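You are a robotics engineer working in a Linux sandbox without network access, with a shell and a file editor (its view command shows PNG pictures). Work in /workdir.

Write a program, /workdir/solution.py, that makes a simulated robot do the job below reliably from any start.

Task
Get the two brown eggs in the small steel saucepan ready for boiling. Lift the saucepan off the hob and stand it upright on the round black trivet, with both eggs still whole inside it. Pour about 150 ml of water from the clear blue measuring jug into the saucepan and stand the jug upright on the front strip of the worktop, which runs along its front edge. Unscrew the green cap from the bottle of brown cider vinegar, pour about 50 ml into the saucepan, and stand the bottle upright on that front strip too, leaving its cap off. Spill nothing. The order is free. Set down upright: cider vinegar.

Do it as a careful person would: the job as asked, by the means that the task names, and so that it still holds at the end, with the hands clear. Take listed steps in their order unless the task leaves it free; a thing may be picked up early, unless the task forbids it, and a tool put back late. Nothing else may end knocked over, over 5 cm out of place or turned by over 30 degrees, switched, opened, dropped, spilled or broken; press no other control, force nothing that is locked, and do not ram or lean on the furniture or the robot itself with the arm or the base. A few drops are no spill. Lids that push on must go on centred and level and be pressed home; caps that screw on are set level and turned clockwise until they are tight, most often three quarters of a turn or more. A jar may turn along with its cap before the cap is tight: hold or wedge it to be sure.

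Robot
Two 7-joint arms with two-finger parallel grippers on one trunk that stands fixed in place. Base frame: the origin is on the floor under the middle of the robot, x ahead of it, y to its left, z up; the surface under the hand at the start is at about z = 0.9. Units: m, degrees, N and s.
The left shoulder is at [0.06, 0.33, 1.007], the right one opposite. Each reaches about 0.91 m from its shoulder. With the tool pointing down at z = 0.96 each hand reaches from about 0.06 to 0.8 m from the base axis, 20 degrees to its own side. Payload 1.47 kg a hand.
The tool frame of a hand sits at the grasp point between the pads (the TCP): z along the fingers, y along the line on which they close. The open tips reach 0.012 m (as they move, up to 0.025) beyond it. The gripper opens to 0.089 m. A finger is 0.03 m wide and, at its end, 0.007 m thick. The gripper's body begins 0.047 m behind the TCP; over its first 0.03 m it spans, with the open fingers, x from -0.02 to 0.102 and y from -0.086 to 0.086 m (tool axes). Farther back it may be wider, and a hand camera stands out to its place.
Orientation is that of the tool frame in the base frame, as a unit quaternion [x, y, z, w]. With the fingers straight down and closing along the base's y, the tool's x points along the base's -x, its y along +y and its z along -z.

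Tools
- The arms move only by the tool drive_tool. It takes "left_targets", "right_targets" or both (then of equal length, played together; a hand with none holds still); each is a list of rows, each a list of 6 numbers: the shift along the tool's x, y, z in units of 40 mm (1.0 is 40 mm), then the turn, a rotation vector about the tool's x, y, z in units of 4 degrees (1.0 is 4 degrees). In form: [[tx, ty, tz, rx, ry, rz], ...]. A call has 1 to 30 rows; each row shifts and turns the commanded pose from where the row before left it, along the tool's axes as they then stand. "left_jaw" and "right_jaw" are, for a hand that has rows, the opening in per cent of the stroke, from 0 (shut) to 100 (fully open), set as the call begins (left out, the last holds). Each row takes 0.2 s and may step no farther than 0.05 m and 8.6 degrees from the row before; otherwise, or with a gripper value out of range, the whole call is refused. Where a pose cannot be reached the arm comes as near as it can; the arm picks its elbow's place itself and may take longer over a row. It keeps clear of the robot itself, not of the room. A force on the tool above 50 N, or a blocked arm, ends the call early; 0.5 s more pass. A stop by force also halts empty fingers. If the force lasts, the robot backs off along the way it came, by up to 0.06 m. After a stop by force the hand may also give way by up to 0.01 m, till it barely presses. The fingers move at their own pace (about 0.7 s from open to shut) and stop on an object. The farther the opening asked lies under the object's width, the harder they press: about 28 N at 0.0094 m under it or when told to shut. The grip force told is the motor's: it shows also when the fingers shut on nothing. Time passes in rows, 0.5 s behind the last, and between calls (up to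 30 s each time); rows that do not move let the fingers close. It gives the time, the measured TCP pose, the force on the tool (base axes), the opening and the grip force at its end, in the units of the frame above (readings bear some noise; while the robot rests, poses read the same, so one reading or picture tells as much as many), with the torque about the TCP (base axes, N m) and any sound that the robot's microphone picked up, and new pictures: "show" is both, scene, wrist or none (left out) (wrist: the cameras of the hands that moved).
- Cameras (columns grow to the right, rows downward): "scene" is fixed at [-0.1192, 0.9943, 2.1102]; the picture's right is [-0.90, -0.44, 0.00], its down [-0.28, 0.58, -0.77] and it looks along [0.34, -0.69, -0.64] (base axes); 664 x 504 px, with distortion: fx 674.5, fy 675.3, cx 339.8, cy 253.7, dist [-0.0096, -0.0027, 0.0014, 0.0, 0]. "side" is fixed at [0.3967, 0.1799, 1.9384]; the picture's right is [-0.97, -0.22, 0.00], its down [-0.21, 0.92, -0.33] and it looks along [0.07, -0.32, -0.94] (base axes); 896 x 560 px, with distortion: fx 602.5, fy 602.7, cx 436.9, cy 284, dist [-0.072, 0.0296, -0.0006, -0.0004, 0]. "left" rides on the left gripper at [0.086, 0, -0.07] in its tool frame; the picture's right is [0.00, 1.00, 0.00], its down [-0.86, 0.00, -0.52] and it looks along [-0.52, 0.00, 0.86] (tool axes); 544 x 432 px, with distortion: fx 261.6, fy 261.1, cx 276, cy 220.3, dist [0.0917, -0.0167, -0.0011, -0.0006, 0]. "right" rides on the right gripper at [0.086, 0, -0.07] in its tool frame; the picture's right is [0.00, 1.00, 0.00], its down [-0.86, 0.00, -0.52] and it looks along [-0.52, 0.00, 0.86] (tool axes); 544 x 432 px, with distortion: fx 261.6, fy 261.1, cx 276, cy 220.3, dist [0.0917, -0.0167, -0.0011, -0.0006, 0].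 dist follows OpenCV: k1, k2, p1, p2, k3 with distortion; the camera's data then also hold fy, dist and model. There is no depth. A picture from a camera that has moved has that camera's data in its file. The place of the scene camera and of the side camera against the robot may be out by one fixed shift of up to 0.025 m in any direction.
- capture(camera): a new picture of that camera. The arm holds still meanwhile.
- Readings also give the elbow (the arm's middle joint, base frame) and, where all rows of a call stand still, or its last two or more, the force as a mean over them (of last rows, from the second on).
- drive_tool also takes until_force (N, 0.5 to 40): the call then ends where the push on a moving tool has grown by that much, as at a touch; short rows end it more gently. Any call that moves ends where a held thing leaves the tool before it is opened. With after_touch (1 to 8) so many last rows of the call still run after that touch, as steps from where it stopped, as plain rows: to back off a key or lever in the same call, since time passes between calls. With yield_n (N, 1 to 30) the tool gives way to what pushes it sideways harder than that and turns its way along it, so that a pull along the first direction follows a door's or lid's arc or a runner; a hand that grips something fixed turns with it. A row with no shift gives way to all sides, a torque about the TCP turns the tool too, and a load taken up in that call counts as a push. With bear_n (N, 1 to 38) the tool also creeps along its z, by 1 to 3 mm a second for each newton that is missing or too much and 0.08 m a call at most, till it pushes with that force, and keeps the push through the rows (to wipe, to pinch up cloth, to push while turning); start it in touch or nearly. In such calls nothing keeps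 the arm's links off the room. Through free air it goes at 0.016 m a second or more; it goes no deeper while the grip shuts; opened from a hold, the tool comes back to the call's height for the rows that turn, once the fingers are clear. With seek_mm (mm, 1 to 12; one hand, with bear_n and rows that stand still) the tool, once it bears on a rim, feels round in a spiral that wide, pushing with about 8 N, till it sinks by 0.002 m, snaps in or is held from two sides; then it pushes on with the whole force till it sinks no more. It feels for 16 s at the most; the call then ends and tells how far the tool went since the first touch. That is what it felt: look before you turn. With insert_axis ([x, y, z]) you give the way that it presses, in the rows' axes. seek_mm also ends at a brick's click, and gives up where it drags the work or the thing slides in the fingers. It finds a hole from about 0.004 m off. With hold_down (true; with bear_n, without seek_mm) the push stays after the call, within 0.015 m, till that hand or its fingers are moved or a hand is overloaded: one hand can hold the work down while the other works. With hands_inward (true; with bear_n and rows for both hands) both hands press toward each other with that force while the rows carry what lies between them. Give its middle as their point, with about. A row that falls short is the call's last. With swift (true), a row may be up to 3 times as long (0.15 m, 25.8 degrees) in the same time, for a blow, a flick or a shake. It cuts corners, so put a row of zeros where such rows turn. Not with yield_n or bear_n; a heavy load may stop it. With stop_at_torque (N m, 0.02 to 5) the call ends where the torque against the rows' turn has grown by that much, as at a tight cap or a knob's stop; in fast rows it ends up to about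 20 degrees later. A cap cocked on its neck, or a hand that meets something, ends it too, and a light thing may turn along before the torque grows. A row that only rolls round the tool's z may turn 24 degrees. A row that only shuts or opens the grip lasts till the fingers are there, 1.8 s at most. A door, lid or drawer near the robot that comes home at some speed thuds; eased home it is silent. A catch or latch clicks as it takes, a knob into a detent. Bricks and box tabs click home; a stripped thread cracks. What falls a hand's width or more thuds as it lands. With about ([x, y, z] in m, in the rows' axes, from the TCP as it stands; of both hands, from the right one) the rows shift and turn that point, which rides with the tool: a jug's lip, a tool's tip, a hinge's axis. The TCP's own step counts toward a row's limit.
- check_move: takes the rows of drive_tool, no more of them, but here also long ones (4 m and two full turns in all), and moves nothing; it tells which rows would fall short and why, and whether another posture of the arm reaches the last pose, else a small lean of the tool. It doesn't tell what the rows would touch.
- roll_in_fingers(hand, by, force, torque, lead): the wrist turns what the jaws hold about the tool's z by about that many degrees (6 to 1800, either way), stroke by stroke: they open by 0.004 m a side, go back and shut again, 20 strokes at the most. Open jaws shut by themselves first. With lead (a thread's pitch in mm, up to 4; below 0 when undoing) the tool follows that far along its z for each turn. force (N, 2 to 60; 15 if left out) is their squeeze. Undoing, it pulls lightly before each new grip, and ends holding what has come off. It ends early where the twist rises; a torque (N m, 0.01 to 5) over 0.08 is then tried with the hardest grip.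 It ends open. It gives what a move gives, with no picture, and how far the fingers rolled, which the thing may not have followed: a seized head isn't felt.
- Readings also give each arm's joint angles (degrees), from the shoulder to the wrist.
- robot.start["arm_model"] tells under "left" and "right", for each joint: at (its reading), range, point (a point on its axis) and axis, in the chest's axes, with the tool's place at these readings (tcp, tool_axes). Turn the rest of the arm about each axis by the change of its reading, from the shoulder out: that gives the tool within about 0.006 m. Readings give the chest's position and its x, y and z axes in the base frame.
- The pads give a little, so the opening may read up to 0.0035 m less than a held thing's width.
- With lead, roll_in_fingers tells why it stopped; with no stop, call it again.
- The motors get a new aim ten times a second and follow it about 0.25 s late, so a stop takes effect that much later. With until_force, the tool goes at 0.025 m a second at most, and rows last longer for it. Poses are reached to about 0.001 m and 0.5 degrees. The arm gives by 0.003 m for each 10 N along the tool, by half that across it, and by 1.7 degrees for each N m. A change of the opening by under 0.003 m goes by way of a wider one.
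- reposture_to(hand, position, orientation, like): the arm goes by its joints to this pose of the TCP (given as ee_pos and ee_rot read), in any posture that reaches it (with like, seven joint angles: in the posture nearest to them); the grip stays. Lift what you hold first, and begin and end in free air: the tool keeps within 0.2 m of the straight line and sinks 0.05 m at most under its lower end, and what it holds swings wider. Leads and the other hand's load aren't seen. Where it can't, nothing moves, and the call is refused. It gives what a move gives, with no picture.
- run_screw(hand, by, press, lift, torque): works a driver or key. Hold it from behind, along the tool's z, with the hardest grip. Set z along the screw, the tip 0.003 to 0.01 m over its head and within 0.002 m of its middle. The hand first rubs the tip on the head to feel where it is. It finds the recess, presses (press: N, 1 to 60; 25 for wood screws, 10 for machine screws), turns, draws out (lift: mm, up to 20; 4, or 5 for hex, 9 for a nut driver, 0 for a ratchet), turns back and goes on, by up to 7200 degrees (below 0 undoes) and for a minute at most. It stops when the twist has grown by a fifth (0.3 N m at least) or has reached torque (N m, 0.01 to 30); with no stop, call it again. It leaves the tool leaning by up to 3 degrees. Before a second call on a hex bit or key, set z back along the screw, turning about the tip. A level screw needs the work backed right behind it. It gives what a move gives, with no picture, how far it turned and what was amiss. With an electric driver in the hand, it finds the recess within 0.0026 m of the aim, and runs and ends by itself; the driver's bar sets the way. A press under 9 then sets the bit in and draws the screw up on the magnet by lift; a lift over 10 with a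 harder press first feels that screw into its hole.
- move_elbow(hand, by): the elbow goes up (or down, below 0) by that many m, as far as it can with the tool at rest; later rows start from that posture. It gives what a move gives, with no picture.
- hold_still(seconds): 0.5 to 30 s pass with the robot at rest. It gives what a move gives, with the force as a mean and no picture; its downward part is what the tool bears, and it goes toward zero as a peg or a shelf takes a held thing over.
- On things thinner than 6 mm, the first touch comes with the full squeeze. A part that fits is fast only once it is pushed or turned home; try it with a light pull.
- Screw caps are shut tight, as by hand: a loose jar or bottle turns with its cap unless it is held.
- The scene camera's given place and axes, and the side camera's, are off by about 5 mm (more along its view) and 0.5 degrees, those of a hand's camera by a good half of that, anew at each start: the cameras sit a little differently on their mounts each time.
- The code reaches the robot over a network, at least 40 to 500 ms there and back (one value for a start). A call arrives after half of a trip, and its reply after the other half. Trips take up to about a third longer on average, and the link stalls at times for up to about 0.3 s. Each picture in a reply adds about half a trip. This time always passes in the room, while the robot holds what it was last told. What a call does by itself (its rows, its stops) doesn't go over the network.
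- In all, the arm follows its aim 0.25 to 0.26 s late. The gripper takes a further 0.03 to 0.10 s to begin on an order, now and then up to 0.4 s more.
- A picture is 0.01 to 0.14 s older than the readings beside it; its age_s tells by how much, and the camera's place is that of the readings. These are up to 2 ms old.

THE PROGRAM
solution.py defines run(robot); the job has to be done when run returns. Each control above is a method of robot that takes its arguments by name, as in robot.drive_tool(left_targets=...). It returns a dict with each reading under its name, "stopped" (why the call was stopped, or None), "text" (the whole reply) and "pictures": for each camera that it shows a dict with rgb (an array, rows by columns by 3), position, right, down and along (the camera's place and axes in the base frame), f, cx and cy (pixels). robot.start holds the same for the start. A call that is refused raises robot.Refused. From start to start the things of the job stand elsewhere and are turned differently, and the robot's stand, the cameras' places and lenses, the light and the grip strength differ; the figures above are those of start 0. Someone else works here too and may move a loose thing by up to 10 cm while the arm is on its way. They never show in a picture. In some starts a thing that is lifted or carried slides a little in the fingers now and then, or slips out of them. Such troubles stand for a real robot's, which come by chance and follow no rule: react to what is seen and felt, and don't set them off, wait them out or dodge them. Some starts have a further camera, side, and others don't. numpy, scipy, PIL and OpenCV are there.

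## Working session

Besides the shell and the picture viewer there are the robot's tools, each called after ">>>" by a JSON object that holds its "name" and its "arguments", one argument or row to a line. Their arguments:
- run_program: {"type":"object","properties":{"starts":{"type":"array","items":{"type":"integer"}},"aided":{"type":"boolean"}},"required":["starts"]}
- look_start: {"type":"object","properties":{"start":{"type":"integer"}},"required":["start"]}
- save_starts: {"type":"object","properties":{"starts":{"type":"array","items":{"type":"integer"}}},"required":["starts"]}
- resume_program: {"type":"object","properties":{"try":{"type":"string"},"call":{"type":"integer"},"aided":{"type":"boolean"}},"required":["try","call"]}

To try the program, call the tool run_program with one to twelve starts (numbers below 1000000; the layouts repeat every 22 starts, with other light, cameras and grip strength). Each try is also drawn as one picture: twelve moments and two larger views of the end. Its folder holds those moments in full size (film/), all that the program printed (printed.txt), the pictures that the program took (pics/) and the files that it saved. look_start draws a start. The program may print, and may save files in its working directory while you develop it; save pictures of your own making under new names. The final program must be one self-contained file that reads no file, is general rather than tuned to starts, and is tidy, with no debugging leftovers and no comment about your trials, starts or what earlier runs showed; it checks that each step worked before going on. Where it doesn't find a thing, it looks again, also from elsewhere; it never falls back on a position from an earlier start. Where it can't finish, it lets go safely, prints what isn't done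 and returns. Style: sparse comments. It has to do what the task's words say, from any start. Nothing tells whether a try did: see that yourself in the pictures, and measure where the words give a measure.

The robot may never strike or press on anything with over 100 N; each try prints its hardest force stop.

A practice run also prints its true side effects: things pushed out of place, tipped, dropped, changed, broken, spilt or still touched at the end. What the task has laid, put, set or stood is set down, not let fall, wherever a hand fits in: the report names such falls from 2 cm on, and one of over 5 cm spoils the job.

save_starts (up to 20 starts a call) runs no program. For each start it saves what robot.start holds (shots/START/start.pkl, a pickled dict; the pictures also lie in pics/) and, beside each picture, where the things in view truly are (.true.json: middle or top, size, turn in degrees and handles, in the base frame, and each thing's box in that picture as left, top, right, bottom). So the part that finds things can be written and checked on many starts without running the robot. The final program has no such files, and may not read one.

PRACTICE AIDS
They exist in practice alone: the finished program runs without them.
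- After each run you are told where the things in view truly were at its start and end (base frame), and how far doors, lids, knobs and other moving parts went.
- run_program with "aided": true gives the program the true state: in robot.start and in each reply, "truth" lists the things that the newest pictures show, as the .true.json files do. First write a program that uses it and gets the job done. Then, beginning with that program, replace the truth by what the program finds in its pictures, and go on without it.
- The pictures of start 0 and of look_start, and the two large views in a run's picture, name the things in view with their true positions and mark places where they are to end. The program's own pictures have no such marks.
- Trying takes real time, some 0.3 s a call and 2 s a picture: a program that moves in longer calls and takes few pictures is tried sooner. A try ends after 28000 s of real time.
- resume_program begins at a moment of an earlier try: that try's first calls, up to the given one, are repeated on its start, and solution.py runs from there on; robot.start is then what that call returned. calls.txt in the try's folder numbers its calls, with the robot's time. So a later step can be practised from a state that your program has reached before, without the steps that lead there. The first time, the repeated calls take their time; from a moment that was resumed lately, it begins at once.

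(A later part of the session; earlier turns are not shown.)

```bash
cd /workdir && sed -n 1,420p src/job.py
```

```text
# ---------------------------------------------------------------- holds and paths

OUTLINES = {
    "pan": np.vstack([ring(PAN_RADIUS, 0, 24), pan_handle(np.linspace(0.09, PAN_LENGTH, 8)) - 0.008 * UP]),
    "jug": np.vstack([lathe(((0, JUG_FOOT), (JUG_HEIGHT, JUG_RADIUS)), 9),
                      [[-JUG_SPOUT, 0, JUG_HEIGHT], [-0.064, 0, 0.125], [0.1, 0, 0.025], [0.075, 0, 0.02]]]),
    "bottle": lathe(BOTTLE_PROFILE, 14),
    "cap": ring(CAP_RADIUS, 0)}

# A hold on a thing whose frame is turned by yaw: the tool's pose in that frame, the opening to come
# with (per cent), the width once shut, and the way out as shifts in that frame.
Grip = namedtuple("Grip", "name yaw tool jaw width exit")

# A vessel pours along its -x. The lip stands back from the pan's middle, first upright and then tipped.
# Up to dry_tilt nothing flows; beyond it no more than flow ml for each degree.
Vessel = namedtuple("Vessel", "liquid amount lip back most_turn dry_tilt last_tilt flow weighings")
VESSELS = {"jug": Vessel("water", 150, (-JUG_SPOUT, 0, JUG_HEIGHT), (0.11, 0.035), 160, 54, 82, 12, 1),
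           "bottle": Vessel("vinegar", 50, (-0.012, 0, BOTTLE_HEIGHT), (0.13, 0.025), 95, 73, 92, 22, 2)}
NEWTON_PER_ML = 0.00981
LEAST_WEIGHT = 1.2
AWKWARD = 5.5


def pan_grip():
    """The handle's tail bears on the gripper's body, which keeps the pan level."""
    return Grip("pan", 0, shift(*pan_handle(0.11)) @ pointing(180, 47.5), 50, 0.026, [0.045 * UP, 0.1 * UP])


def jug_top_grip(side):
    """From above, with one finger inside the wall and one outside the handle."""
    tool = shift(0.078, 0, 0.108) @ turn("y", 4.7) @ pointing(90 * side, 90)
    return Grip("jug", 0, tool, 80, 0.05, [-0.07 * tool[:3, 2], -0.13 * tool[:3, 2] - (0.03, 0, 0)])


def jug_side_grip(side):
    """From the side, with one finger through the handle."""
    back = -0.07 * way(90 * side)
    return Grip("jug", 0, shift(0.095, 0, 0.08) @ pointing(90 * side, 10), 36, 0.01, [back, back + 0.14 * UP])


def bottle_grip(heading, side):
    back = -0.09 * way(90 * side)
    return Grip("bottle", heading - 90 * side, shift(z=0.09) @ pointing(90 * side, 10), 100, 0.064,
                [back, back + 0.15 * UP])


def cap_grip(heading):
    return Grip("cap", heading, shift(z=CAP_HEIGHT + 0.005) @ pointing(0, 90), 55, 0.031, [0.03 * UP, 0.07 * UP])


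def way_out(grip, foot):
    """The tool's poses from its hold on a thing that stands at foot to the pose from which it looks."""
    return [foot @ shift(*step) @ grip.tool for step in [0 * UP, *grip.exit]]


def low_path(room, name, start, end, keys=7):
    """Poses that take an upright thing from over start to over end, as low as is safe."""
    line = np.array([between(start, end, part) for part in np.linspace(0, 1, 4 * keys - 3)])
    lift = room.lift_needed(carried(line, OUTLINES[name]), (name,), 0.022)
    return [raised(line[i], lift[max(i - 3, 0):i + 4].max()) for i in range(0, len(line), 4)]


def tipped(room, grip, heading, tilt):
    """The pose of a held vessel that is tipped toward the pan along the heading."""
    vessel = VESSELS[grip.name]
    lip = room.things["pan"][:3, 3] - way(heading) * np.interp(tilt, (10, 45), vessel.back)
    pose = standing(lip, 0, heading + 180) @ turn("y", -tilt) @ shift(*np.negative(vessel.lip))
    hand = carried(pose @ grip.tool, HAND_SPHERES[:, :3]) - (HAND_SPHERES[:, 3:] + 0.008) * UP
    points = np.vstack([carried(pose, OUTLINES[grip.name]), hand])
    return raised(pose, room.lift_needed(points, (grip.name,), 0.018))


def crowding(room, name, foot, skip=()):
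    """A cost for standing a thing close to others; infinite where it would touch them."""
    gap = room.gap_to_things(carried(foot, OUTLINES[name]) * (1, 1, 0), (name, *skip)).min()
    return 4 * np.exp(-gap / 0.04) if gap > 0.02 else np.inf


def height_cost(path):
    return 15 * (max(pose[2, 3] for pose in path) - WORKTOP)


def distance(a, b):
    return float(np.hypot(*(a[:2, 3] - b[:2, 3])))


def best_first(*rankings):
    return sorted((plan for plans in rankings for plan in plans), key=lambda plan: plan.cost)


# ---------------------------------------------------------------- the job

Step = namedtuple("Step", "goal done do")


class Job:
    def __init__(self, robot):
        self.body, self.room = Body(robot), Room()
        self.planner = Planner(self.body, self.room)
        self.eyes = Eyes(self.body, self.room)
        self.holds, self.lifted = {}, set()
        self.capped = True
        self.full, self.poured = {}, set()

    def place_of(self, grip):
        return self.room.things[grip.name] @ turn("z", grip.yaw)

    def in_hand(self, hand):
        return self.body.pose(hand) @ np.linalg.inv(self.holds[hand].tool)

    # ---- looking

    def enter_any(self, hand, routes):
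        options = [Option(route, 0.2 * rank) for rank, route in enumerate(routes)]
        return self.body.enter(self.planner.rank(hand, options)).option.route

    def survey(self):
        """Finds everything afresh, from more places while something is missing."""
        pictures = []
        for x, y, z in ((0.41, 0.22, 1.29), (0.33, 0.4, 1.3), (0.45, 0.14, 1.33)):
            for hand in HANDS:
                places = [shift(x, (y + aside) * SIDE[hand], z) for aside in (0, 0.04, 0.08)]
                route = self.enter_any(hand, [[at @ pointing(0, 59), shift(0.06) @ at @ pointing(0, 35)] for at in places])
                pictures.append(self.eyes.take(hand))
                self.body.follow(hand, route[1:])
                pictures.append(self.eyes.take(hand))
            missing = self.eyes.find_all(pictures, self.capped)
            if not missing:
                break
        else:
            raise Trouble("could not find " + ", ".join(missing))
        for hand in HANDS:
            self.stand_by(hand)

    def stand_by(self, hand):
        """Puts a hand aside, high up, where its camera sees the trivet."""
        y = self.room.things["trivet"][1, 3]
        self.enter_any(hand, [[shift(x, y + aside * SIDE[hand], 1.27) @ turn("x", -22 * SIDE[hand]) @ pointing(0, 59)]
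                              for aside in (0.38, 0.33, 0.45) for x in (0.38, 0.44)])
        self.body.call("move_elbow", hand=hand, by=0.2)

    def has_moved(self, hand, name):
        """Looks at a thing again with that hand's camera."""
        before = self.room.things[name]
        if not self.eyes.find(name, [self.eyes.take(hand)], self.capped):
            raise Trouble(f"lost sight of the {name}")
        off, twist = apart(before, self.room.things[name])
        return off > 0.015 or twist > 10

    def watch(self, hand, name):
        """As has_moved, but from afar: a small change is put down to the camera."""
        before = self.room.things[name]
        if self.has_moved(hand, name):
            return True
        self.room.things[name] = before
        return False

    # ---- taking and setting down

    def take(self, name, make_plans):
        """Looks at a thing twice on the way to it, plans anew if it has moved, and closes the hand on it."""
        for _ in range(4):
            plan = self.body.enter(make_plans())
            hand, grip = plan.hand, plan.option.grip
            if self.has_moved(hand, name):
                continue
            _, near, far = way_out(grip, self.place_of(grip))
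            self.body.go(hand, near, jaw=grip.jaw)
            if not self.has_moved(hand, name):
                self.close_on(hand, grip, self.place_of(grip))
                if abs(self.body.jaw(hand, 0) - grip.width) > 0.005:
                    raise Trouble(f"missed the {name}")
                return plan
            self.body.go(hand, far)
        raise Trouble(f"the {name} does not stay in place")

    def close_on(self, hand, grip, foot):
        grasp, near, _ = way_out(grip, foot)
        self.body.go_exactly(hand, near)
        self.holds[hand] = grip
        self.body.go(hand, grasp, step=0.01, until_force=6)

    def lift(self, hand):
        self.lifted.add(hand)
        self.body.go(hand, raised(self.body.pose(hand), 0.02), step=0.006)
        if not self.bears_load(hand):
            raise Trouble(f"the {self.holds[hand].name} did not come up")

    def bears_load(self, hand):
        grip = self.holds[hand]
        weight = self.body.weigh(hand, 1)
        return abs(self.body.width(hand) - grip.width) < 0.008 and (grip.name == "cap" or weight > LEAST_WEIGHT)

    def carry(self, hand, end):
        grip = self.holds[hand]
        path = low_path(self.room, grip.name, self.in_hand(hand), end)
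        self.body.go(hand, *[pose @ grip.tool for pose in path], step=0.025, swing=6, gentle=True)

    def lower(self, hand, height):
        """Lowers what the hand holds till it stands; tells how far above that height this was."""
        clearance = self.in_hand(hand)[2, 3] - height
        if clearance > 0.035:
            self.body.go(hand, raised(self.body.pose(hand), 0.025 - clearance), step=0.02, gentle=True)
        depth = self.in_hand(hand)[2, 3] - height + 0.025
        self.body.follow(hand, [raised(self.body.pose(hand), -depth)], step=0.003, until_force=3.5)
        return self.in_hand(hand)[2, 3] - height

    def set_down(self, hand, foot):
        grip = self.holds[hand]
        above = self.lower(hand, foot[2, 3])
        if not -0.012 < above < 0.02:
            raise Trouble(f"the {grip.name} did not come to stand where it should")
        rest = self.in_hand(hand)
        self.room.things[grip.name] = standing(rest[:2, 3], foot[2, 3], yaw_of(rest) * (grip.name in HANDLED))
        self.release(hand)

    def release(self, hand):
        foot, grip = self.in_hand(hand), self.holds.pop(hand)
        self.lifted.discard(hand)
        self.body.jaw(hand, grip.jaw)
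        _, near, far = way_out(grip, foot)
        self.body.go(hand, near, step=0.015)
        self.body.go(hand, far)

    def strip_places(self, name, yaw, toward):
        """Free places on the front strip, each with a cost that favours this yaw and this y."""
        places = []
        for depth, y, spin in product((0, -0.035, 0.035), np.arange(-0.68, 0.69, 0.04), range(-120, 121, 40)):
            foot = standing((self.room.edge + STRIP_MIDDLE + depth, y), WORKTOP, yaw + spin)
            places.append((crowding(self.room, name, foot) + 15 * abs(depth) + 4 * abs(y - toward) + abs(spin) / 200, foot))
        return sorted((place for place in places if np.isfinite(place[0])), key=lambda place: place[0])

    def plans_to_stand(self, hand, places):
        grip, here, options = self.holds[hand], self.in_hand(hand), []
        for cost, foot in places:
            if apart(here, foot)[1] < 165:
                path = low_path(self.room, grip.name, here, foot)
                route = [pose @ grip.tool for pose in path] + way_out(grip, foot)
                options.append(Option(route, cost + height_cost(path), grip, foot))
        return self.planner.rank(hand, options, (grip.name,), lead_in=False)

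    def stand_on_strip(self, hand, toward=None, places=None):
        grip, here = self.holds[hand], self.in_hand(hand)
        places = places or self.strip_places(grip.name, yaw_of(here), here[1, 3] if toward is None else toward)
        plans = []
        for begin in range(0, len(places), 120):
            if not plans or plans[0].cost > places[begin][0] + 3:
                plans = best_first(plans, self.plans_to_stand(hand, places[begin:begin + 120]))
        if not plans:
            raise Trouble(f"no free place for the {grip.name}")
        self.carry(hand, plans[0].option.aim)
        self.set_down(hand, plans[0].option.aim)
        self.has_moved(hand, grip.name)
        self.stand_by(hand)

    def grips_for(self, name, hand):
        if name == "jug":
            return [grip(side) for grip in (jug_top_grip, jug_side_grip) for side in (1, -1)]
        outward = bearing(self.room.things[name][:3, 3] - self.body.arms[hand].shoulder)
        return [bottle_grip(outward + by, side) for by in range(-75, 76, 15) for side in (1, -1)]

    def plans_to_take(self, name, hand):
        options = [Option(way_out(grip, self.place_of(grip))[::-1], 0, grip) for grip in self.grips_for(name, hand)]
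        return self.planner.rank(hand, options, (name,))

    def move_to_strip(self, name, places=None):
        plan = self.take(name, lambda: best_first(*(self.plans_to_take(name, hand) for hand in HANDS)))
        self.lift(plan.hand)
        self.stand_on_strip(plan.hand, places=places)

    def make_handy(self, name, make_plans):
        """Where a thing stands awkwardly for these plans, stands it beside the trivet first."""
        def cost_from(foot):
            self.room.things[name] = foot
            return min((plan.cost for plan in make_plans()), default=np.inf)

        here, trivet = self.room.things[name], self.room.things["trivet"]
        as_it_is = cost_from(here)
        if as_it_is < AWKWARD:
            return
        side = np.sign(here[1, 3] - trivet[1, 3])
        feet = [standing((self.room.edge + STRIP_MIDDLE, trivet[1, 3] + side * aside), WORKTOP, yaw)
                for aside, yaw in (product([0.25], range(0, 360, 30)) if name in HANDLED else product((0.15, 0.2, -0.2), [0]))]
        places = [(cost_from(foot) + crowding(self.room, name, foot), foot) for foot in feet]
        places = [(cost, foot @ turn("z", spin)) for cost, foot in places if cost < as_it_is - 1.5
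                  for spin in ([0] if name in HANDLED else range(0, 360, 30))]
        self.room.things[name] = here
        if places:
            self.move_to_strip(name, places)

    # ---- the cap

    def cap_on_bottle(self):
        return raised(self.room.things["bottle"], CAP_TOP - CAP_HEIGHT)

    def plans_to_unscrew(self, hand):
        """The hand looks down at the cap from two sides before it closes on it."""
        options = []
        for heading, spin in product(range(0, 360, 30), (100, -100)):
            first, second = (way_out(cap_grip(0), self.cap_on_bottle() @ turn("z", heading + by)) for by in (spin, 0))
            options.append(Option([first[2], second[2], second[0]], 0, cap_grip(heading)))
        return self.planner.rank(hand, options, ("bottle",))

    def plans_to_steady(self):
        return best_first(*(self.plans_to_take("bottle", hand) for hand in HANDS if self.plans_to_unscrew(OTHER[hand])))

    def uncap(self):
        self.make_handy("bottle", self.plans_to_steady)
        holder = self.take("bottle", self.plans_to_steady).hand
        opener = OTHER[holder]
        self.room.things["bottle"] = standing(self.in_hand(holder)[:2, 3], WORKTOP)

        route, _, grip, _ = self.body.enter(self.plans_to_unscrew(opener)).option
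        pictures = [self.eyes.take(opener)]
        self.body.go(opener, route[1], jaw=grip.jaw)
        pictures.append(self.eyes.take(opener))
        if not self.eyes.centre_on_cap(pictures):
            raise Trouble("could not see the cap")
        self.close_on(opener, grip, self.cap_on_bottle() @ turn("z", grip.yaw))
        self.unscrew(opener)
        self.body.go(opener, raised(self.body.pose(opener), 0.035), step=0.007, until_force=6)
        if not self.bears_load(opener):
            raise Trouble("the cap did not come off")
        self.capped = False
        self.lifted.add(opener)
        self.release(holder)
        self.stand_by(holder)
        self.stand_on_strip(opener, self.room.things["bottle"][1, 3] + 0.16 * SIDE[opener])

    def unscrew(self, hand):
        for force in (40, 50, 60):
            reply = self.body.call("roll_in_fingers", hand=hand, by=-900, force=force, torque=2.5, lead=-3)
            if "come off" in reply["text"]:
                return
        raise Trouble("the cap does not unscrew")

    # ---- the saucepan

    def on_trivet(self, yaw):
        return standing(self.room.things["trivet"][:2, 3], TRIVET_TOP, yaw)

    def routes_to_trivet(self, start):
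        grip, options = pan_grip(), []
        for spin in range(-90, 91, 15):
            foot = self.on_trivet(180 + spin)
            cost = crowding(self.room, "pan", foot, ("trivet",)) + abs(spin - 15) / 45
            if np.isfinite(cost):
                path = low_path(self.room, "pan", start, foot)
                options.append(Option([pose @ grip.tool for pose in path] + way_out(grip, foot), cost, grip, 180 + spin))
        return options

    def plans_for_pan(self):
        foot = self.room.things["pan"]
        options = [option._replace(route=way_out(pan_grip(), foot)[::-1] + option.route)
                   for option in self.routes_to_trivet(foot)]
        return best_first(*(self.planner.rank(hand, options, ("pan",)) for hand in HANDS))

    def move_pan(self):
        plan = self.take("pan", self.plans_for_pan)
        hand, yaw = plan.hand, plan.option.aim
        self.lift(hand)
        self.watch(OTHER[hand], "trivet")
        for _ in range(4):
            self.carry(hand, self.on_trivet(yaw))
            if not self.watch(OTHER[hand], "trivet"):
                break
            plans = self.planner.rank(hand, self.routes_to_trivet(self.in_hand(hand)), ("pan",), lead_in=False)
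            yaw = plans[0].option.aim if plans else yaw
        self.set_down(hand, self.on_trivet(yaw))
        self.has_moved(hand, "pan")
        self.stand_by(hand)

    def pan_is_placed(self):
        return distance(self.room.things["pan"], self.room.things["trivet"]) < 0.025

    # ---- pouring

    def pour_route(self, grip, start, heading):
        tilts = np.linspace(0, VESSELS[grip.name].last_tilt, 6)
        poses = [tipped(self.room, grip, heading, tilt) for tilt in tilts]
        path = low_path(self.room, grip.name, start, poses[0])
        cost = height_cost(path + poses[:1]) + 2 * distance(start, poses[0])
        return Option([pose @ grip.tool for pose in path + poses], cost, grip, heading)

    def plans_to_pour(self, name):
        rankings = []
        for hand in HANDS:
            options = []
            for grip, heading in product(self.grips_for(name, hand), range(0, 360, 15 if name == "jug" else 20)):
                foot = self.place_of(grip)
                if abs(wrap(heading + 180 - yaw_of(foot))) < VESSELS[name].most_turn:
                    option = self.pour_route(grip, foot, heading)
                    options.append(option._replace(route=way_out(grip, foot)[::-1] + option.route))
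            rankings.append(self.planner.rank(hand, options, (name,)))
        return best_first(*rankings)

    def pour(self, name):
        self.make_handy(name, lambda: self.plans_to_pour(name))
        plan = self.take(name, lambda: self.plans_to_pour(name))
        hand, grip, heading = plan.hand, plan.option.grip, plan.option.aim
        home = self.room.things[name][1, 3]
        self.lift(hand)
        if name not in self.full:
            self.full[name] = self.weight(hand, 30, VESSELS[name].weighings + 1)
        self.watch(OTHER[hand], "pan")
        self.carry(hand, tipped(self.room, grip, heading, 0))
        if self.watch(OTHER[hand], "pan"):
            raise Trouble("the pan has moved")
        self.dose(hand, heading)
        self.stand_on_strip(hand, home)

    def dose(self, hand, heading):
        """Tips the vessel in steps, and weighs it after each, till enough has gone into the pan."""
        name = self.holds[hand].name
        vessel = VESSELS[name]
        try:
            self.tip(hand, heading, vessel.dry_tilt, 3)
            while (missing := self.still_to_pour(hand)) > 4:
```

```bash
cd /workdir && sed -n 420,900p src/job.py; cat src/aided.py; cat src/dev.py; cat src/fast.py
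```

```text
            while (missing := self.still_to_pour(hand)) > 4:
                if self.tilt(hand) > vessel.last_tilt:
                    raise Trouble(f"not enough {vessel.liquid} comes out")
                self.tip(hand, heading, self.tilt(hand) + np.clip(0.8 * missing / vessel.flow, 0.2, 8), 0.8)
                self.body.call("hold_still", seconds=3)
            self.poured.add(name)
        finally:
            if self.bears_load(hand):
                self.tip(hand, heading, 0, 4)

    def tilt(self, hand):
        return np.degrees(np.arccos(min(self.in_hand(hand)[2, 2], 1)))

    def tip(self, hand, heading, tilt, swing):
        grip, now = self.holds[hand], self.tilt(hand)
        tilts = np.linspace(now, tilt, int(abs(tilt - now) / 5) + 2)[1:]
        route = [tipped(self.room, grip, heading, tilt) @ grip.tool for tilt in tilts]
        self.body.go(hand, *route, step=0.02, swing=swing, gentle=True)

    def weight(self, hand, seconds, times=1):
        weights = [self.body.weigh(hand, seconds) for _ in range(times)]
        if min(weights) < LEAST_WEIGHT or np.ptp(weights) > 0.2:
            raise Trouble(f"the {self.holds[hand].name} does not hang freely in the hand")
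        return np.mean(weights)

    def still_to_pour(self, hand):
        """In ml. The less is missing, the longer the weighing."""
        name = self.holds[hand].name
        vessel = VESSELS[name]
        for seconds, times, enough in ((4, 1, vessel.amount - 12), (15, 1, 20), (30, vessel.weighings, 0)):
            missing = vessel.amount - (self.full[name] - self.weight(hand, seconds, times)) / NEWTON_PER_ML
            if missing > vessel.amount + 40:
                raise Trouble(f"the {name} does not hang freely in the hand")
            if missing > enough:
                break
        return missing

    def is_on_strip(self, name):
        return abs(self.room.things[name][0, 3] - self.room.edge - STRIP_MIDDLE) < 0.06

    # ---- all steps

    def steps(self):
        return [
            Step("unscrew the cap", lambda: not self.capped, self.uncap),
            Step("stand the saucepan on the trivet", self.pan_is_placed, self.move_pan),
            Step("pour the water", lambda: "jug" in self.poured, lambda: self.pour("jug")),
            Step("stand the jug on the strip", lambda: self.is_on_strip("jug"), lambda: self.move_to_strip("jug")),
            Step("pour the vinegar", lambda: "bottle" in self.poured, lambda: self.pour("bottle")),
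            Step("stand the bottle on the strip", lambda: self.is_on_strip("bottle"),
                 lambda: self.move_to_strip("bottle"))]

    def free_hands(self):
        """Stands up whatever is still carried, lets go and backs away."""
        for hand in sorted(self.holds, key=lambda hand: hand in self.lifted):
            try:
                if hand in self.lifted and self.bears_load(hand):
                    if self.holds[hand].name != "pan":
                        self.stand_on_strip(hand)
                        continue
                    self.lower(hand, WORKTOP)
            except Trouble as trouble:
                print(trouble)
                if hand in self.lifted:
                    self.lower(hand, WORKTOP)
            if hand in self.holds:
                self.release(hand)

    def work(self):
        """Does the first open step, over and over; after trouble, and at the end, it looks at everything again."""
        fresh = False
        for _ in range(8):
            try:
                self.free_hands()
                self.survey()
                fresh = True
                for step in self.steps():
                    if not step.done():
                        fresh = False
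                        step.do()
                        if not step.done():
                            raise Trouble(f"failed to {step.goal}")
                if fresh:
                    return []
            except (Trouble, self.body.robot.Refused) as trouble:
                print("Trying again:", trouble)
        try:
            self.free_hands()
        except (Trouble, self.body.robot.Refused) as trouble:
            print(trouble)
        return [step.goal for step in self.steps() if self.room.edge is None or not step.done()]


def run(robot):
    undone = Job(robot).work()
    print("Not done: " + "; ".join(undone) if undone else "The eggs are ready for boiling.")


TRUE_NAMES = {"pan": "small saucepan", "trivet": "trivet", "jug": "measuring jug", "bottle": "cider vinegar bottle", "cap": "lid"}
_rng = np.random.default_rng(1)


def true_pose(truth, name):
    t = {t["name"]: t for t in truth}.get(TRUE_NAMES[name])
    if t is None:
        return None
    back, half = {"pan": (0.078, 0.046), "trivet": (0, 0.009), "jug": (0.0145, 0.072), "bottle": (0, 0.116), "cap": (0, 0.009)}[name]
    at = np.array(t["centre"]) - back * way(t["yaw"])
    return standing(at, at[2] - half, t["yaw"] * (name in HANDLED))


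class Eyes:
    def __init__(self, body, room):
        self.body, self.room = body, room

    def take(self, hand):
        reply = self.body.robot.capture(camera=hand)
        return reply["truth"]

    def find(self, name, pictures, capped):
        poses = [p for p in (true_pose(t, name) for t in pictures) if p is not None]
        if not poses:
            return False
        self.room.things[name] = shift(*_rng.normal(0, 0.002, 2)) @ poses[-1]
        return True

    def centre_on_cap(self, pictures):
        pose = true_pose(pictures[-1], "cap")
        self.room.things["bottle"] = standing(pose[:2, 3] + _rng.normal(0, 0.001, 2), WORKTOP)
        return True

    def find_all(self, pictures, capped):
        for truth in pictures:
            for t in truth:
                if t["name"] == "front worktop strip":
                    self.room.edge = t["top"][0] - 0.13
        missing = [n for n in ("trivet", "pan", "jug", "bottle") if not self.find(n, pictures, capped)]
        return [m for m in missing if m not in self.room.things] + ["edge"] * (self.room.edge is None)


import json as _json, sys as _sys, time as _time, traceback as _traceback


class Logged:
    def __init__(self, robot):
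        self._robot, self.start, self.Refused = robot, robot.start, robot.Refused
        self._file, self._n, self._t0 = open("log.jsonl", "w"), 0, _time.time()
        self._write("start", {}, robot.start)

    def _write(self, name, args, reply):
        stack = [f.name for f in _traceback.extract_stack()[:-2] if f.name not in ("<module>", "run", "call", "work", "<lambda>", "<listcomp>", "control", "_run")][-5:]
        args = {k: (len(v) if k.endswith("targets") else v) for k, v in args.items()}
        keep = {k: v for k, v in reply.items() if k not in ("pictures", "text", "arm_model", "truth", "chest axes", "chest position")}
        truth = {t["name"]: [t.get("centre", t.get("top")), t.get("yaw"), t.get("tilt")] for t in reply.get("truth", []) if "knob" not in t["name"]}
        self._file.write(_json.dumps(dict(n=self._n, real=round(_time.time() - self._t0), call=name, args=args, stack=stack, reply=keep, truth=truth, text=reply.get("text", "") if name not in ("capture", "hold_still", "start") else ""), default=lambda o: np.asarray(o).tolist()) + "\n")
        self._file.flush()

    def note(self, **what):
        self._file.write(_json.dumps(dict(n=self._n, note=what), default=lambda o: np.asarray(o).round(4).tolist()) + "\n")

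    def __getattr__(self, name):
        def control(**args):
            try:
                reply = getattr(self._robot, name)(**args)
            except self.Refused as e:
                self.note(refused=name, why=str(e), args=args)
                raise
            self._n += 1
            self._write(name, args, reply)
            return reply
        return control


_run = run


def run(robot):
    _run(Logged(robot))


def _dose(self, hand, heading):
    name = self.holds[hand].name
    try:
        self.tip(hand, heading, VESSELS[name].dry_tilt - 4, 4)
        self.weight(hand, 2)
        self.body.robot.capture(camera=OTHER[hand])
        self.body.robot.capture(camera=hand)
        self.poured.add(name)
    finally:
        if self.bears_load(hand):
            self.tip(hand, heading, 0, 4)


Job.dose = _dose
_weight = Job.weight
Job.weight = lambda self, hand, seconds, times=1: _weight(self, hand, min(seconds, 2), 1)
_carry = Job.carry


def _carry_look(self, hand, end):
    self.body.robot.capture(camera=hand)
    _carry(self, hand, end)
    self.body.robot.capture(camera=hand)


Job.carry = _carry_look
```

```bash
cd /workdir && cat S.py data.py tv.py tsv.py; cat fake.py tplan.py; ls runs
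```

```text
import os,importlib.util
def module(*parts):
    f=f'/workdir/tmp/s{os.getpid()}.py'; os.system('cd /workdir; cat '+' '.join(f'src/{p}.py' for p in parts)+f' > {f}')
    sp=importlib.util.spec_from_file_location('S',f); S=importlib.util.module_from_spec(sp); sp.loader.exec_module(S); os.remove(f); return S
import glob,json,os,cv2,numpy as np
def picture(f):
    p={k:(np.array(v) if isinstance(v,list) else v) for k,v in json.load(open(f[:-4]+'.json')).items()}
    p['rgb']=cv2.imread(f)[...,::-1].copy(); return p
def looks(run):
    """(file, log entry) for each capture of a run"""
    d=glob.glob(f'runs/*{run}')[-1] if not os.path.isdir(run) else run
    L=[json.loads(l) for l in open(d+'/log.jsonl')]
    caps=[e for e in L if e.get('call')=='capture']
    fs=sorted((f for f in glob.glob(d+'/pics/*.png') if '/000_' not in f),key=lambda f:int(f.split('/')[-1].split('_')[0]))
    assert len(fs)==len(caps),(len(fs),len(caps))
    return list(zip(fs,caps))

import pickle
from scipy.spatial.transform import Rotation as _R
NAMES={"pan":"small saucepan","trivet":"trivet","jug":"measuring jug","bottle":"cider vinegar bottle","cap":"lid"}
def foot(name,v):
    back,half={"pan":(0.078,0.046),"trivet":(0,0.009),"jug":(0.0145,0.072),"bottle":(0,0.116),"cap":(0,0.009)}[name]
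    a=np.radians(v[1]); P=np.eye(4); P[:3,3]=np.array(v[0])-[back*np.cos(a),back*np.sin(a),half]
    if name in('pan','jug'): P[:2,:2]=[[np.cos(a),-np.sin(a)],[np.sin(a),np.cos(a)]]
    return P
def dataset(*patterns):
    """one dict for each picture taken in aided runs"""
    out=[]
    for d in sorted(d for p in patterns for d in glob.glob(f'runs/{p}')):
        files=dict((e['n'],f) for f,e in looks(d)); last={}; things={}; tilt={}; edge=None; L=[json.loads(l) for l in open(d+'/log.jsonl')]
        for e in L:
            for k,v in e.get('truth',{}).items():
                if k=='front worktop strip': edge=v[0][0]-.13
                for n,t in NAMES.items():
                    if k==t and n not in things: things[n]=foot(n,v); tilt[n]=v[2]
        for e in L:
            if 'reply' not in e: continue
            for n,t in NAMES.items():
                if t in e['truth']: things[n]=foot(n,e['truth'][t]); tilt[n]=e['truth'][t][2]
            if e['call']!='capture': last=e['reply']; continue
            out.append(dict(run=d.split('/')[-1],start=int(d.split('start')[-1]),file=files[e['n']],n=e['n'],hand=e['args']['camera'],stack=[s for s in e['stack'] if not s.startswith('_run')],reading=last,things=dict(things),tilt=dict(tilt),edge=edge,
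                seen=[n for n,t in NAMES.items() if t in e['truth']],capped=bool(np.linalg.norm(things['cap'][:3,3]-things['bottle'][:3,3]-[0,0,.218])<.01)))
    return out
class Still:
    """stands in for the robot at the moment of a picture"""
    def __init__(s,d):
        s.start=dict(_start(d['start']%22)); s.start.update(d['reading']); s.d=d
    def capture(s,camera): return {'pictures':{camera:picture(s.d['file'])}}
_starts={}
def _start(n):
    if n not in _starts:
        _starts[n]=pickle.load(open(f'shots/{n}/start.pkl','rb')); _starts[n].pop('pictures')
    return _starts[n]
import pickle,sys,os,time,numpy as np,cv2
cv2.setNumThreads(1)
from S import module; S=module('core','vision')
from data import *; from mont import mont
np.set_printoptions(precision=3,suppress=True,linewidth=200)
D=pickle.load(open('tmp/D.pkl','rb'))
def setup(d):
    room=S.Room(); room.edge=d['edge']; room.things=dict(d['things']); eyes=S.Eyes(S.Body(Still(d)),room); return eyes,eyes.take(d['hand'])
def target(d):
    st=d['stack']
    if 'has_moved' not in st: return None
    if 'watch' in st: return 'trivet' if 'move_pan' in st else 'pan'
    if 'move_pan' in st: return 'pan'
    p=np.array(d['reading'][d['hand']+'_ee_pos'])
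    if 'stand_on_strip' in st and ('uncap' in st or 'free_hands' in st) and 'make_handy' not in st and 'move_to_strip' not in st: return 'cap'
    return min(('jug','bottle'),key=lambda n:np.linalg.norm((d['things'][n][:3,3]-p)[:2])-.02*(n=='jug'))
def kind(d,i):
    st=d['stack']
    if 'watch' in st: return 'watch'
    if 'take' in st[:-1]: return 'near' if 'take' in D[i-1]['stack'][:-1] and D[i-1]['n']>=d['n']-2 else 'far'
    return 'after'
def draw(view,look,foot,free=None,col=(0,255,255),im=None):
    if im is None:
        im=np.uint8(np.clip(np.exp(view.logs)-10,0,255))[...,::-1].copy()
        if free is not None: im[free<8]=im[free<8]//2+np.uint8([70,0,70])
    eyes=(np.linalg.inv(foot)@np.r_[view.eye,1])[None,:3]
    for _,_,m in look(eyes,True):
        P=np.broadcast_to(m.points,m.weights.shape+(3,))[0][m.weights[0]>0]
        for u,v in view.pixels(S.carried(view.to_camera@foot,P)):
            if abs(u)<2000 and abs(v)<2000: cv2.circle(im,(int(u*8),int(v*8)),8,col,-1,cv2.LINE_AA,3)
    return im
def err(name,foot,true):
    return np.linalg.norm((foot-true)[:2,3])*1000,abs(S.wrap(S.yaw_of(foot)-S.yaw_of(true)))
def near(i):
    d=D[i]; name=target(d); eyes,v=setup(d); t=time.time(); se=S.Search(eyes.room,name,[v],d['capped']); m=se.nearby(); old=se.as_before(); e=err(name,m.foot,d['things'][name])
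    rival=max([x for x in se.matches if err(name,x.foot,d['things'][name])[0]>20] or [S.Match(-1,0,0,0)],key=lambda x:x.score)
    return dict(i=i,key=name+('' if name!='bottle' else '-c' if d['capped'] else '-o')+' '+kind(d,i),err=e[0],yaw=e[1],score=m.score,agree=m.agreement,sight=m.sight,rival=rival.score,rival_agree=rival.agreement,t=time.time()-t,foot=m.foot,old=old,olderr=err(name,old.foot,d['things'][name]))
def show(rs,out='v/m.png',cols=4,scale=.85):
    ims=[]
    for r in rs:
        d=D[r['i']]; name=target(d); eyes,v=setup(d); s=S.Search(eyes.room,name,[v],d['capped']); ims.append(draw(v,s.look,r['foot'],s.free_depths[0]))
    mont(ims,out,cols,scale,labels=[f"{r['i']} {r['key']} e{r['err']:.0f} y{r['yaw']:.0f} a{r['agree']:.2f} s{r['sight']:.2f}" for r in rs])
def report(R):
    for k in sorted({r['key'] for r in R}):
        rs=[r for r in R if r['key']==k]; g=lambda f:np.array([r[f] for r in rs]); ok=g('err')<15
        print(f"{k:16} n{len(rs):3} bad{(~ok).sum():2} err {np.median(g('err')):.1f}/{g('err')[ok].max(initial=0):.1f} yaw {np.median(g('yaw')):.1f}/{g('yaw')[ok].max(initial=0):.1f} agree {g('agree')[ok].min(initial=9):.2f}/{np.median(g('agree')):.2f} sight {g('sight')[ok].min(initial=9):.2f} score {g('score')[ok].min(initial=9):.2f}/{np.median(g('score')):.2f} rival {g('rival').max():.2f}/{np.median(g('rival')):.2f} ra {g('rival_agree').max():.2f} old: err {max(r['olderr'][0] for r in rs):.0f} agree {min(r['old'].agreement for r in rs):.2f} ratio {min(r['old'].score/r['score'] for r in rs):.2f}",[r['i'] for r in rs if r['err']>=15 or r['yaw']>8][:8])
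if __name__=='__main__':
    from multiprocessing import Pool
    pat=sys.argv[1] if len(sys.argv)>1 else ''
    idx=[i for i,d in enumerate(D) if target(d) and pat in target(d) and not('watch' in d['stack'] and d['run'].startswith('006'))]
    R=Pool(2).map(near,idx); report(R); pickle.dump(R,open('tmp/R.pkl','wb'))

from tv import *
groups=[]
for i,d in enumerate(D):
    if 'survey' in d['stack'] and i+3<len(D) and all('survey' in x['stack'] for x in D[i:i+4]) and (not groups or groups[-1]+4<=i): groups.append(i)
def one(i):
    d=D[i]; vs=[setup(x)[1] for x in D[i:i+4]]; room=S.Room(); room.edge=d['edge']; room.things=dict(d['things']); out=[]; t=time.time()
    xs=np.arange(.12,.75,.002); L=S.line_strengths(vs,xs); pk=[k for k in range(3,len(xs)-3) if L[k]==L[k-3:k+4].max() and L[k]>.15]
    line=' '.join(f'{(xs[k]-d["edge"])*1000:.0f}:{L[k]:.2f}' for k in pk)
    for name in('trivet','pan','jug','bottle')+(() if d['capped'] else ('cap',)):
        se=S.Search(room,name,vs,d['capped']); m=se.anywhere(); e=err(name,m.foot,d['things'][name])
        rival=max([x for x in se.matches if err(name,x.foot,d['things'][name])[0]>20] or [S.Match(-1,0,0,0)],key=lambda x:x.score)
        out.append(dict(i=i,key=name+(' first' if d['capped'] else ' last'),err=e[0],yaw=e[1],score=m.score,agree=m.agreement,sight=m.sight,rival=rival.score,rival_agree=rival.agreement,t=time.time()-t,foot=m.foot,old=m,olderr=e))
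    return out,line
if __name__=='__main__':
    from multiprocessing import Pool
    R=Pool(2).map(one,groups); report([r for x,_ in R for r in x]); print('t',np.mean([x[-1]['t'] for x,_ in R])); pickle.dump(R,open('tmp/RS.pkl','wb'))
    if len(sys.argv)>1:
        for x,l in R[::2]: print(x[0]['i'],l)
"""kinematic stand-in robot with crude object handling, for testing the planner offline"""
import pickle, numpy as np
from kin import *
from tab import truth
class Fake:
    class Refused(Exception): pass
    def __init__(s,n,S,verbose=False,jitter=0,seed=0):
        s.S=S; s.start=pickle.load(open(f'shots/{n}/start.pkl','rb')); s.t=0; s.v=verbose
        T={**(truth(n+22) if n+22<40 else {}),**truth(n)}; s.strip=T['front worktop strip']
        s.obj={k:S.true_pose(list(T.values()),k) for k in S.TRUE_NAMES}
        rng=np.random.default_rng(seed)
        if jitter:
            for _ in range(100):
                k=rng.choice(['jug','bottle','trivet','pan']); a=rng.uniform(0,360); P=S.shift(*(S.way(a)*rng.uniform(.05,jitter)))@s.obj[k]
                room=S.Room(); room.things={m:p for m,p in s.obj.items() if m not in(k,'cap')}
                rad={'jug':.105,'bottle':.035,'trivet':.09,'pan':.08}[k]
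                if room.gap_to_things(P[:3,3][None]*[1,1,0])[0]>rad+.01 and (k=='pan' or -0.08<P[0,3]-s.strip['top'][0]<0.1): break
            s.obj[k]=P; s.moved=(k,round(a))
            if k=='bottle': s.obj['cap']=S.raised(P,.218)
        s.K={h:Kin(s.start['arm_model'][h]) for h in('left','right')}; s.q={h:np.array(s.start[h+'_joint angles']) for h in s.K}
        s.c={h:s.K[h].fk(s.q[h])[:2] for h in s.K}; s.w={h:.089 for h in s.K}; s.held={}; s.mass={'pan':6.1,'jug':4.1,'bottle':7.33,'cap':.03}; s.log=[]; s.capped=True
    def T(s,h):
        p,R=s.K[h].fk(s.q[h])[:2]; M=np.eye(4); M[:3,:3]=R; M[:3,3]=p; return M
    def reply(s,stopped=None):
        r=dict(s.start); r['time']=s.t; r['stopped']=stopped; r['text']=''
        for h in s.K:
            p,R,P,A=s.K[h].fk(s.q[h]); r[h+'_ee_pos']=p; r[h+'_ee_rot']=Rot.from_matrix(R).as_quat(); r[h+'_joint angles']=[float(v) for v in s.q[h].round(1)]
            r[h+'_mean force']=[0,0,-s.mass[s.held[h][0]] if h in s.held else 0]; r[h+'_grip_width']=s.w[h]
        r['truth']=[s.strip]
        for k,P in s.obj.items():
            back, half = {"pan": (0.078, 0.046), "trivet": (0, 0.009), "jug": (0.0145, 0.072), "bottle": (0, 0.116), "cap": (0, 0.009)}[k]
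            r['truth'].append(dict(name=s.S.TRUE_NAMES[k],centre=(P@[back,0,half,1])[:3],yaw=s.S.yaw_of(P)))
        return r
    def drive_tool(s,**k):
        for h in s.K:
            j=k.get(h+'_jaw')
            if j==0:
                p=s.T(h)[:3,3]; d={n:np.linalg.norm((s.obj[n]@np.r_[g,1])[:3]-p) for n,g in dict(pan=[.11,0,.065],jug=[.078,0,.108] if s.T(h)[2,2]<-.7 else [.095,0,.08],bottle=[0,0,.09]).items()}; n=min(d,key=d.get)
                s.w[h]=dict(pan=.026,jug=.05 if s.T(h)[2,2]<-.7 else .01,bottle=.064)[n] if d[n]<.015 else 0
                if s.w[h]: s.held[h]=(n,np.linalg.inv(s.T(h))@s.obj[n])
            elif j is not None: s.w[h]=.089*j/100; s.held.pop(h,None)
            worst=0
            for row in k.get(h+'_targets',[]):
                assert np.linalg.norm(row[:3])<=1.25 and np.linalg.norm(row[3:])<=2.15,row
                p,R=s.c[h]; s.c[h]=(p+R@np.array(row[:3])*0.04,R@Rot.from_rotvec(np.radians(row[3:])*4).as_matrix())
                s.q[h],e=s.K[h].ik(*s.c[h],s.q[h]); worst=max(worst,e); s.t+=0.2
                if h in s.held:
                    n,G=s.held[h]; P=s.obj[n]=s.T(h)@G; tilt=np.degrees(np.arccos(min(P[2,2],1)))
                    if n=='bottle' and s.capped: s.obj['cap']=s.S.raised(P,.218)
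                    if n=='jug': s.mass[n]=min(s.mass[n],4.1-(tilt-61)*.108)
                    if n=='bottle': s.mass[n]=min(s.mass[n],7.33-(tilt-79.7)*.19)
                    if k.get('until_force') and P[2,3]<(.918 if n=='pan' else .9) and s.c[h][0][2]<p[2]: return s.reply('force')
            if worst>0.002: s.log.append(f'BAD {h} {worst:.3f} {s.q[h].round()}')
        s.t+=0.8; return s.reply()
    def reposture_to(s,hand,position,orientation,like):
        s.c[hand]=(np.array(position),Rot.from_quat(orientation).as_matrix()); q0=s.q[hand]
        a=s.T(hand)[:3,3]; b=np.array(position); pts=np.array([s.K[hand].fk(q0+(np.array(like)-q0)*u)[0] for u in np.linspace(0,1,20)])
        u=np.clip((pts-a)@(b-a)/max((b-a)@(b-a),1e-9),0,1); off=np.linalg.norm(pts-a-u[:,None]*(b-a),axis=1).max(); sink=min(a[2],b[2])-pts[:,2].min()
        if off>.2 or sink>.05: s.log.append(f'wide {hand} {off:.2f} {sink:.2f}')
        s.q[hand],e=s.K[hand].ik(*s.c[hand],like); s.t+=3; return s.reply()
    def move_elbow(s,hand,by):
        K=s.K[hand]; q=s.q[hand]; z0=K.fk(q)[2][3,2]
        for _ in range(80):
            x,Q,P,A=K.fk(q); n=np.linalg.svd(np.vstack([np.cross(A,x-P).T,A.T]))[2][-1]*2
            c=[K.ik(*s.c[hand],q+d*n)[0] for d in (1,-1)]; z=[K.fk(v)[2][3,2]*np.sign(by) for v in c]
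            if max(z)<=P[3,2]*np.sign(by)+1e-5 or abs(P[3,2]-z0)>abs(by): break
            q=c[int(np.argmax(z))]
        s.q[hand]=q; s.t+=2; return s.reply()
    def hold_still(s,seconds): s.t+=seconds+0.9; return s.reply()
    def capture(s,camera): s.t+=0.4; return s.reply()
    def roll_in_fingers(s,hand,**k):
        s.w[hand]=.031; s.held[hand]=('cap',np.linalg.inv(s.T(hand))@s.obj['cap']); s.capped=False; s.t+=22; r=s.reply(); r['text']='come off'; return r
import sys,os,time,importlib.util,numpy as np
os.environ['OMP_NUM_THREADS']='1'
np.set_printoptions(precision=2,suppress=True,linewidth=200)
os.system(f'cat src/core.py src/aided.py src/job.py > tmp/s{os.getpid()}.py')
sp=importlib.util.spec_from_file_location('S',f'tmp/s{os.getpid()}.py'); S=importlib.util.module_from_spec(sp); sp.loader.exec_module(S); os.remove(f'tmp/s{os.getpid()}.py')
from fake import Fake
S.print=lambda *a:notes.append('!'+str(a[-1])) if '!'+str(a[-1]) not in notes else 0
V=int(os.environ.get('V',0)); J=float(os.environ.get('J',0))
enter=S.Body.enter
def ent(self,plans):
    p=enter(self,plans); g=p.option.grip
    if g is not None:
        d=f'{g.name}{g.jaw if g.name=="jug" else ""} h{S.wrap(S.bearing(p.option.route[0][:3,2]+p.option.route[0][:3,0])):.0f} >{p.option.aim}'
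        notes.append(f'{p.hand[0]}:{d} c{p.cost:.1f}'+(f' {self.joints(p.hand).round()}' if V else ''))
    elif V>1 or p.cost>3: notes.append(f'({p.hand[0]} {p.cost:.1f} {self.joints(p.hand).round() if V else ""})')
    return p
S.Body.enter=ent
sb=S.Job.stand_by
def stb(self,h):
    sb(self,h)
    if V>1 or abs(self.body.joints(h)[2])>30: notes.append(f'[home {h[0]} {self.body.joints(h).round()}]')
S.Job.stand_by=stb
for a in sys.argv[1:]:
    n=int(a); notes=[]; t=time.time(); f=Fake(n%22,S,jitter=J,seed=n); job=S.Job(f); un=job.work()
    print(n,getattr(f,'moved',''),'UNDONE %s'%un if un else 'ok',f'sim {f.t:.0f} cpu {time.time()-t:.0f}',('\n   ' if V else ' | ').join(notes),f.log,flush=True)
003_start0
004_start0
005_start0
005_start22
005_start44
006_start101
006_start114
006_start116
006_start124
007_start200
007_start201
007_start202
007_start203
007_start204
007_start205
007_start206
007_start207
007_start209
007_start210
007_start213
007_start215
```

```bash
cd /workdir && cat > S.py <<'EOF'
import os,sys,importlib.util
def module(*parts):
    f=f'/workdir/tmp/s{os.getpid()}.py'; os.system('cd /workdir; cat '+' '.join(f'src/{p}.py' for p in parts)+f' > {f}')
    sp=importlib.util.spec_from_file_location('Sol',f); S=importlib.util.module_from_spec(sp); sys.modules['Sol']=S; sp.loader.exec_module(S); os.remove(f); return S
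EOF
export OMP_NUM_THREADS=1 OPENBLAS_NUM_THREADS=1; time python tv.py 2>&1 | tail -30 | cut -c1-260
```

```text
bottle-c far     n 19 bad 0 err 3.2/6.4 yaw 0.0/0.0 agree 0.54/0.74 sight 1.00 score 0.34/0.54 rival 0.17/0.03 ra 1.00 old: err 6 agree 0.54 ratio 1.00 []
bottle-c near    n 16 bad 0 err 3.2/9.2 yaw 0.0/0.0 agree 0.58/0.79 sight 0.52 score 0.20/0.31 rival 0.15/0.04 ra 0.91 old: err 9 agree 0.58 ratio 0.97 []
bottle-o after   n 16 bad 0 err 3.1/4.2 yaw 0.0/0.0 agree 0.52/0.61 sight 1.00 score 0.32/0.41 rival 0.11/0.04 ra 0.62 old: err 4 agree 0.52 ratio 1.00 []
bottle-o far     n 17 bad 0 err 2.2/5.0 yaw 0.0/0.0 agree 0.57/0.67 sight 0.80 score 0.30/0.47 rival 0.08/0.07 ra 1.00 old: err 5 agree 0.57 ratio 1.00 []
bottle-o near    n 17 bad 1 err 4.2/9.5 yaw 0.0/0.0 agree 0.36/0.52 sight 0.61 score 0.10/0.20 rival 0.23/0.09 ra 0.57 old: err 9 agree 0.36 ratio 0.94 [170]
cap after        n 17 bad 1 err 3.2/4.5 yaw 0.0/0.0 agree 1.00/1.00 sight 1.00 score 0.80/0.80 rival 0.36/-0.00 ra 0.97 old: err 23 agree 0.18 ratio 1.00 [23]
jug after        n 20 bad 0 err 3.1/7.1 yaw 1.3/2.5 agree 0.69/0.87 sight 0.51 score 0.27/0.63 rival 0.08/0.03 ra 0.51 old: err 7 agree 0.69 ratio 0.97 []
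jug far          n 20 bad 0 err 3.0/6.1 yaw 1.2/3.5 agree 0.69/0.87 sight 0.65 score 0.33/0.65 rival 0.19/0.05 ra 0.66 old: err 6 agree 0.69 ratio 0.99 []
jug near         n 20 bad 1 err 3.1/6.1 yaw 2.0/7.5 agree 0.55/0.84 sight 0.60 score 0.21/0.50 rival 0.15/0.06 ra 0.41 old: err 7 agree 0.51 ratio 0.93 [452]
pan after        n 16 bad 0 err 3.8/7.2 yaw 0.2/1.5 agree 0.90/0.99 sight 0.91 score 0.65/0.72 rival 0.29/0.22 ra 0.62 old: err 7 agree 0.90 ratio 0.99 []
pan far          n 16 bad 0 err 2.6/5.0 yaw 0.5/1.0 agree 0.83/0.95 sight 0.89 score 0.58/0.70 rival 0.31/0.29 ra 0.67 old: err 5 agree 0.83 ratio 1.00 []
pan near         n 16 bad 0 err 3.2/6.4 yaw 0.5/115.5 agree 0.76/0.86 sight 0.83 score 0.50/0.58 rival 0.19/0.19 ra 0.52 old: err 6 agree 0.83 ratio 0.96 [352]
pan watch        n 48 bad 0 err 4.5/10.4 yaw 1.5/157.5 agree 0.74/0.96 sight 0.67 score 0.37/0.68 rival 0.44/0.32 ra 0.77 old: err 10 agree 0.82 ratio 0.87 [371, 415, 497, 500, 508, 629, 632]
trivet watch     n 24 bad 1 err 4.5/13.2 yaw 0.0/0.0 agree 0.41/0.75 sight 0.40 score 0.10/0.37 rival 0.21/0.04 ra 0.82 old: err 16 agree 0.41 ratio 0.96 [356]
real	1m50.529s
user	3m27.989s
sys	0m3.725s
```

```bash
cd /workdir && export OMP_NUM_THREADS=1 OPENBLAS_NUM_THREADS=1; time python tsv.py 1 2>&1 | tail -40 | cut -c1-260
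```

```text
bottle first     n 19 bad 0 err 2.2/5.8 yaw 0.0/0.0 agree 0.63/0.76 sight 0.92 score 0.49/0.98 rival 0.38/0.22 ra 0.42 old: err 6 agree 0.63 ratio 1.00 []
bottle last      n 22 bad 1 err 2.9/6.7 yaw 0.0/0.0 agree 0.47/0.61 sight 0.83 score 0.28/0.62 rival 0.53/0.26 ra 0.50 old: err 175 agree 0.47 ratio 1.00 [517]
cap last         n 22 bad 1 err 3.2/7.8 yaw 0.0/0.0 agree 0.25/0.79 sight 1.00 score 0.08/0.67 rival 0.72/0.09 ra 0.61 old: err 168 agree 0.25 ratio 1.00 [517]
jug first        n 19 bad 0 err 3.8/6.8 yaw 0.5/1.5 agree 0.74/0.82 sight 0.85 score 0.59/1.48 rival 0.43/0.19 ra 0.43 old: err 7 agree 0.74 ratio 1.00 []
jug last         n 22 bad 0 err 3.8/7.9 yaw 0.5/1.0 agree 0.75/0.85 sight 0.56 score 0.31/1.15 rival 0.38/0.17 ra 0.40 old: err 8 agree 0.75 ratio 1.00 []
pan first        n 19 bad 0 err 3.7/8.5 yaw 1.0/7.0 agree 0.70/0.86 sight 2.00 score 1.15/1.50 rival 0.80/0.54 ra 0.66 old: err 8 agree 0.70 ratio 1.00 []
pan last         n 22 bad 0 err 2.7/4.6 yaw 0.5/12.5 agree 0.83/0.93 sight 0.85 score 0.67/1.61 rival 0.69/0.52 ra 0.68 old: err 5 agree 0.83 ratio 1.00 [123, 649]
trivet first     n 19 bad 0 err 4.0/9.5 yaw 0.0/0.0 agree 0.61/0.66 sight 1.57 score 0.71/1.25 rival 0.14/0.03 ra 0.36 old: err 9 agree 0.61 ratio 1.00 []
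trivet last      n 22 bad 0 err 2.6/8.1 yaw 0.0/0.0 agree 0.53/0.63 sight 0.89 score 0.44/0.70 rival 0.17/0.04 ra 0.37 old: err 8 agree 0.53 ratio 1.00 []
t 13.39919167611657
0 -21:0.94 -3:0.92 187:0.16 277:0.82 293:0.48 359:0.40 371:0.25
33 -21:0.79 -3:0.89 187:0.18 277:0.84 293:0.50 359:0.41 373:0.25
64 -121:0.67 -103:0.62 -23:0.45 1:0.63 277:0.74 293:0.46 361:0.41 373:0.25
92 -71:0.81 -53:0.67 -1:0.74 275:0.79 293:0.45 361:0.42 373:0.24
105 -5:0.82 71:0.23 105:0.15 277:0.67 289:0.50 355:0.38 369:0.26
123 -5:0.58 167:0.17 177:0.16 275:0.69 289:0.48 355:0.40 369:0.25
136 -5:0.72 277:0.68 289:0.51 355:0.40 369:0.26
180 -121:0.80 -105:0.76 -25:0.41 -1:0.77 277:0.82 293:0.58 361:0.44 375:0.30
224 -123:0.82 -105:0.69 -27:0.43 -1:0.69 195:0.16 273:0.78 289:0.48 355:0.38 369:0.22
273 -123:0.71 -105:0.61 -25:0.41 -1:0.62 277:0.69 355:0.27 365:0.27
317 -123:0.90 -105:0.76 -25:0.45 -3:0.74 275:0.82 291:0.49 359:0.42 373:0.28
326 -73:0.91 -57:0.78 -3:0.77 273:0.83 289:0.47 355:0.42 369:0.30
336 -73:0.91 -55:0.78 -3:0.79 273:0.85 289:0.48 355:0.42 369:0.30
380 -73:0.89 -55:0.71 -3:0.78 53:0.15 273:0.80 289:0.48 355:0.43 369:0.30
424 -69:0.68 -53:0.56 3:0.66 277:0.80 291:0.46 359:0.39 371:0.27
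473 -121:0.92 -105:0.76 -21:0.43 -1:0.72 279:0.70 295:0.39 363:0.39 377:0.23
517 -21:0.83 -3:0.87 277:0.81 293:0.48 359:0.43 371:0.27
561 -121:0.73 -103:0.73 -23:0.32 1:0.76 275:0.84 293:0.59 359:0.47 373:0.30
605 -21:0.88 -3:0.92 275:0.71 289:0.53 355:0.40 369:0.30
649 -23:0.84 -5:0.89 23:0.15 179:0.16 273:0.80 287:0.58 353:0.48 367:0.35
698 -123:0.94 -105:0.78 -25:0.45 -3:0.75 275:0.70 291:0.45 359:0.40 373:0.25
real	5m10.641s
user	9m3.410s
sys	0m7.605s
```

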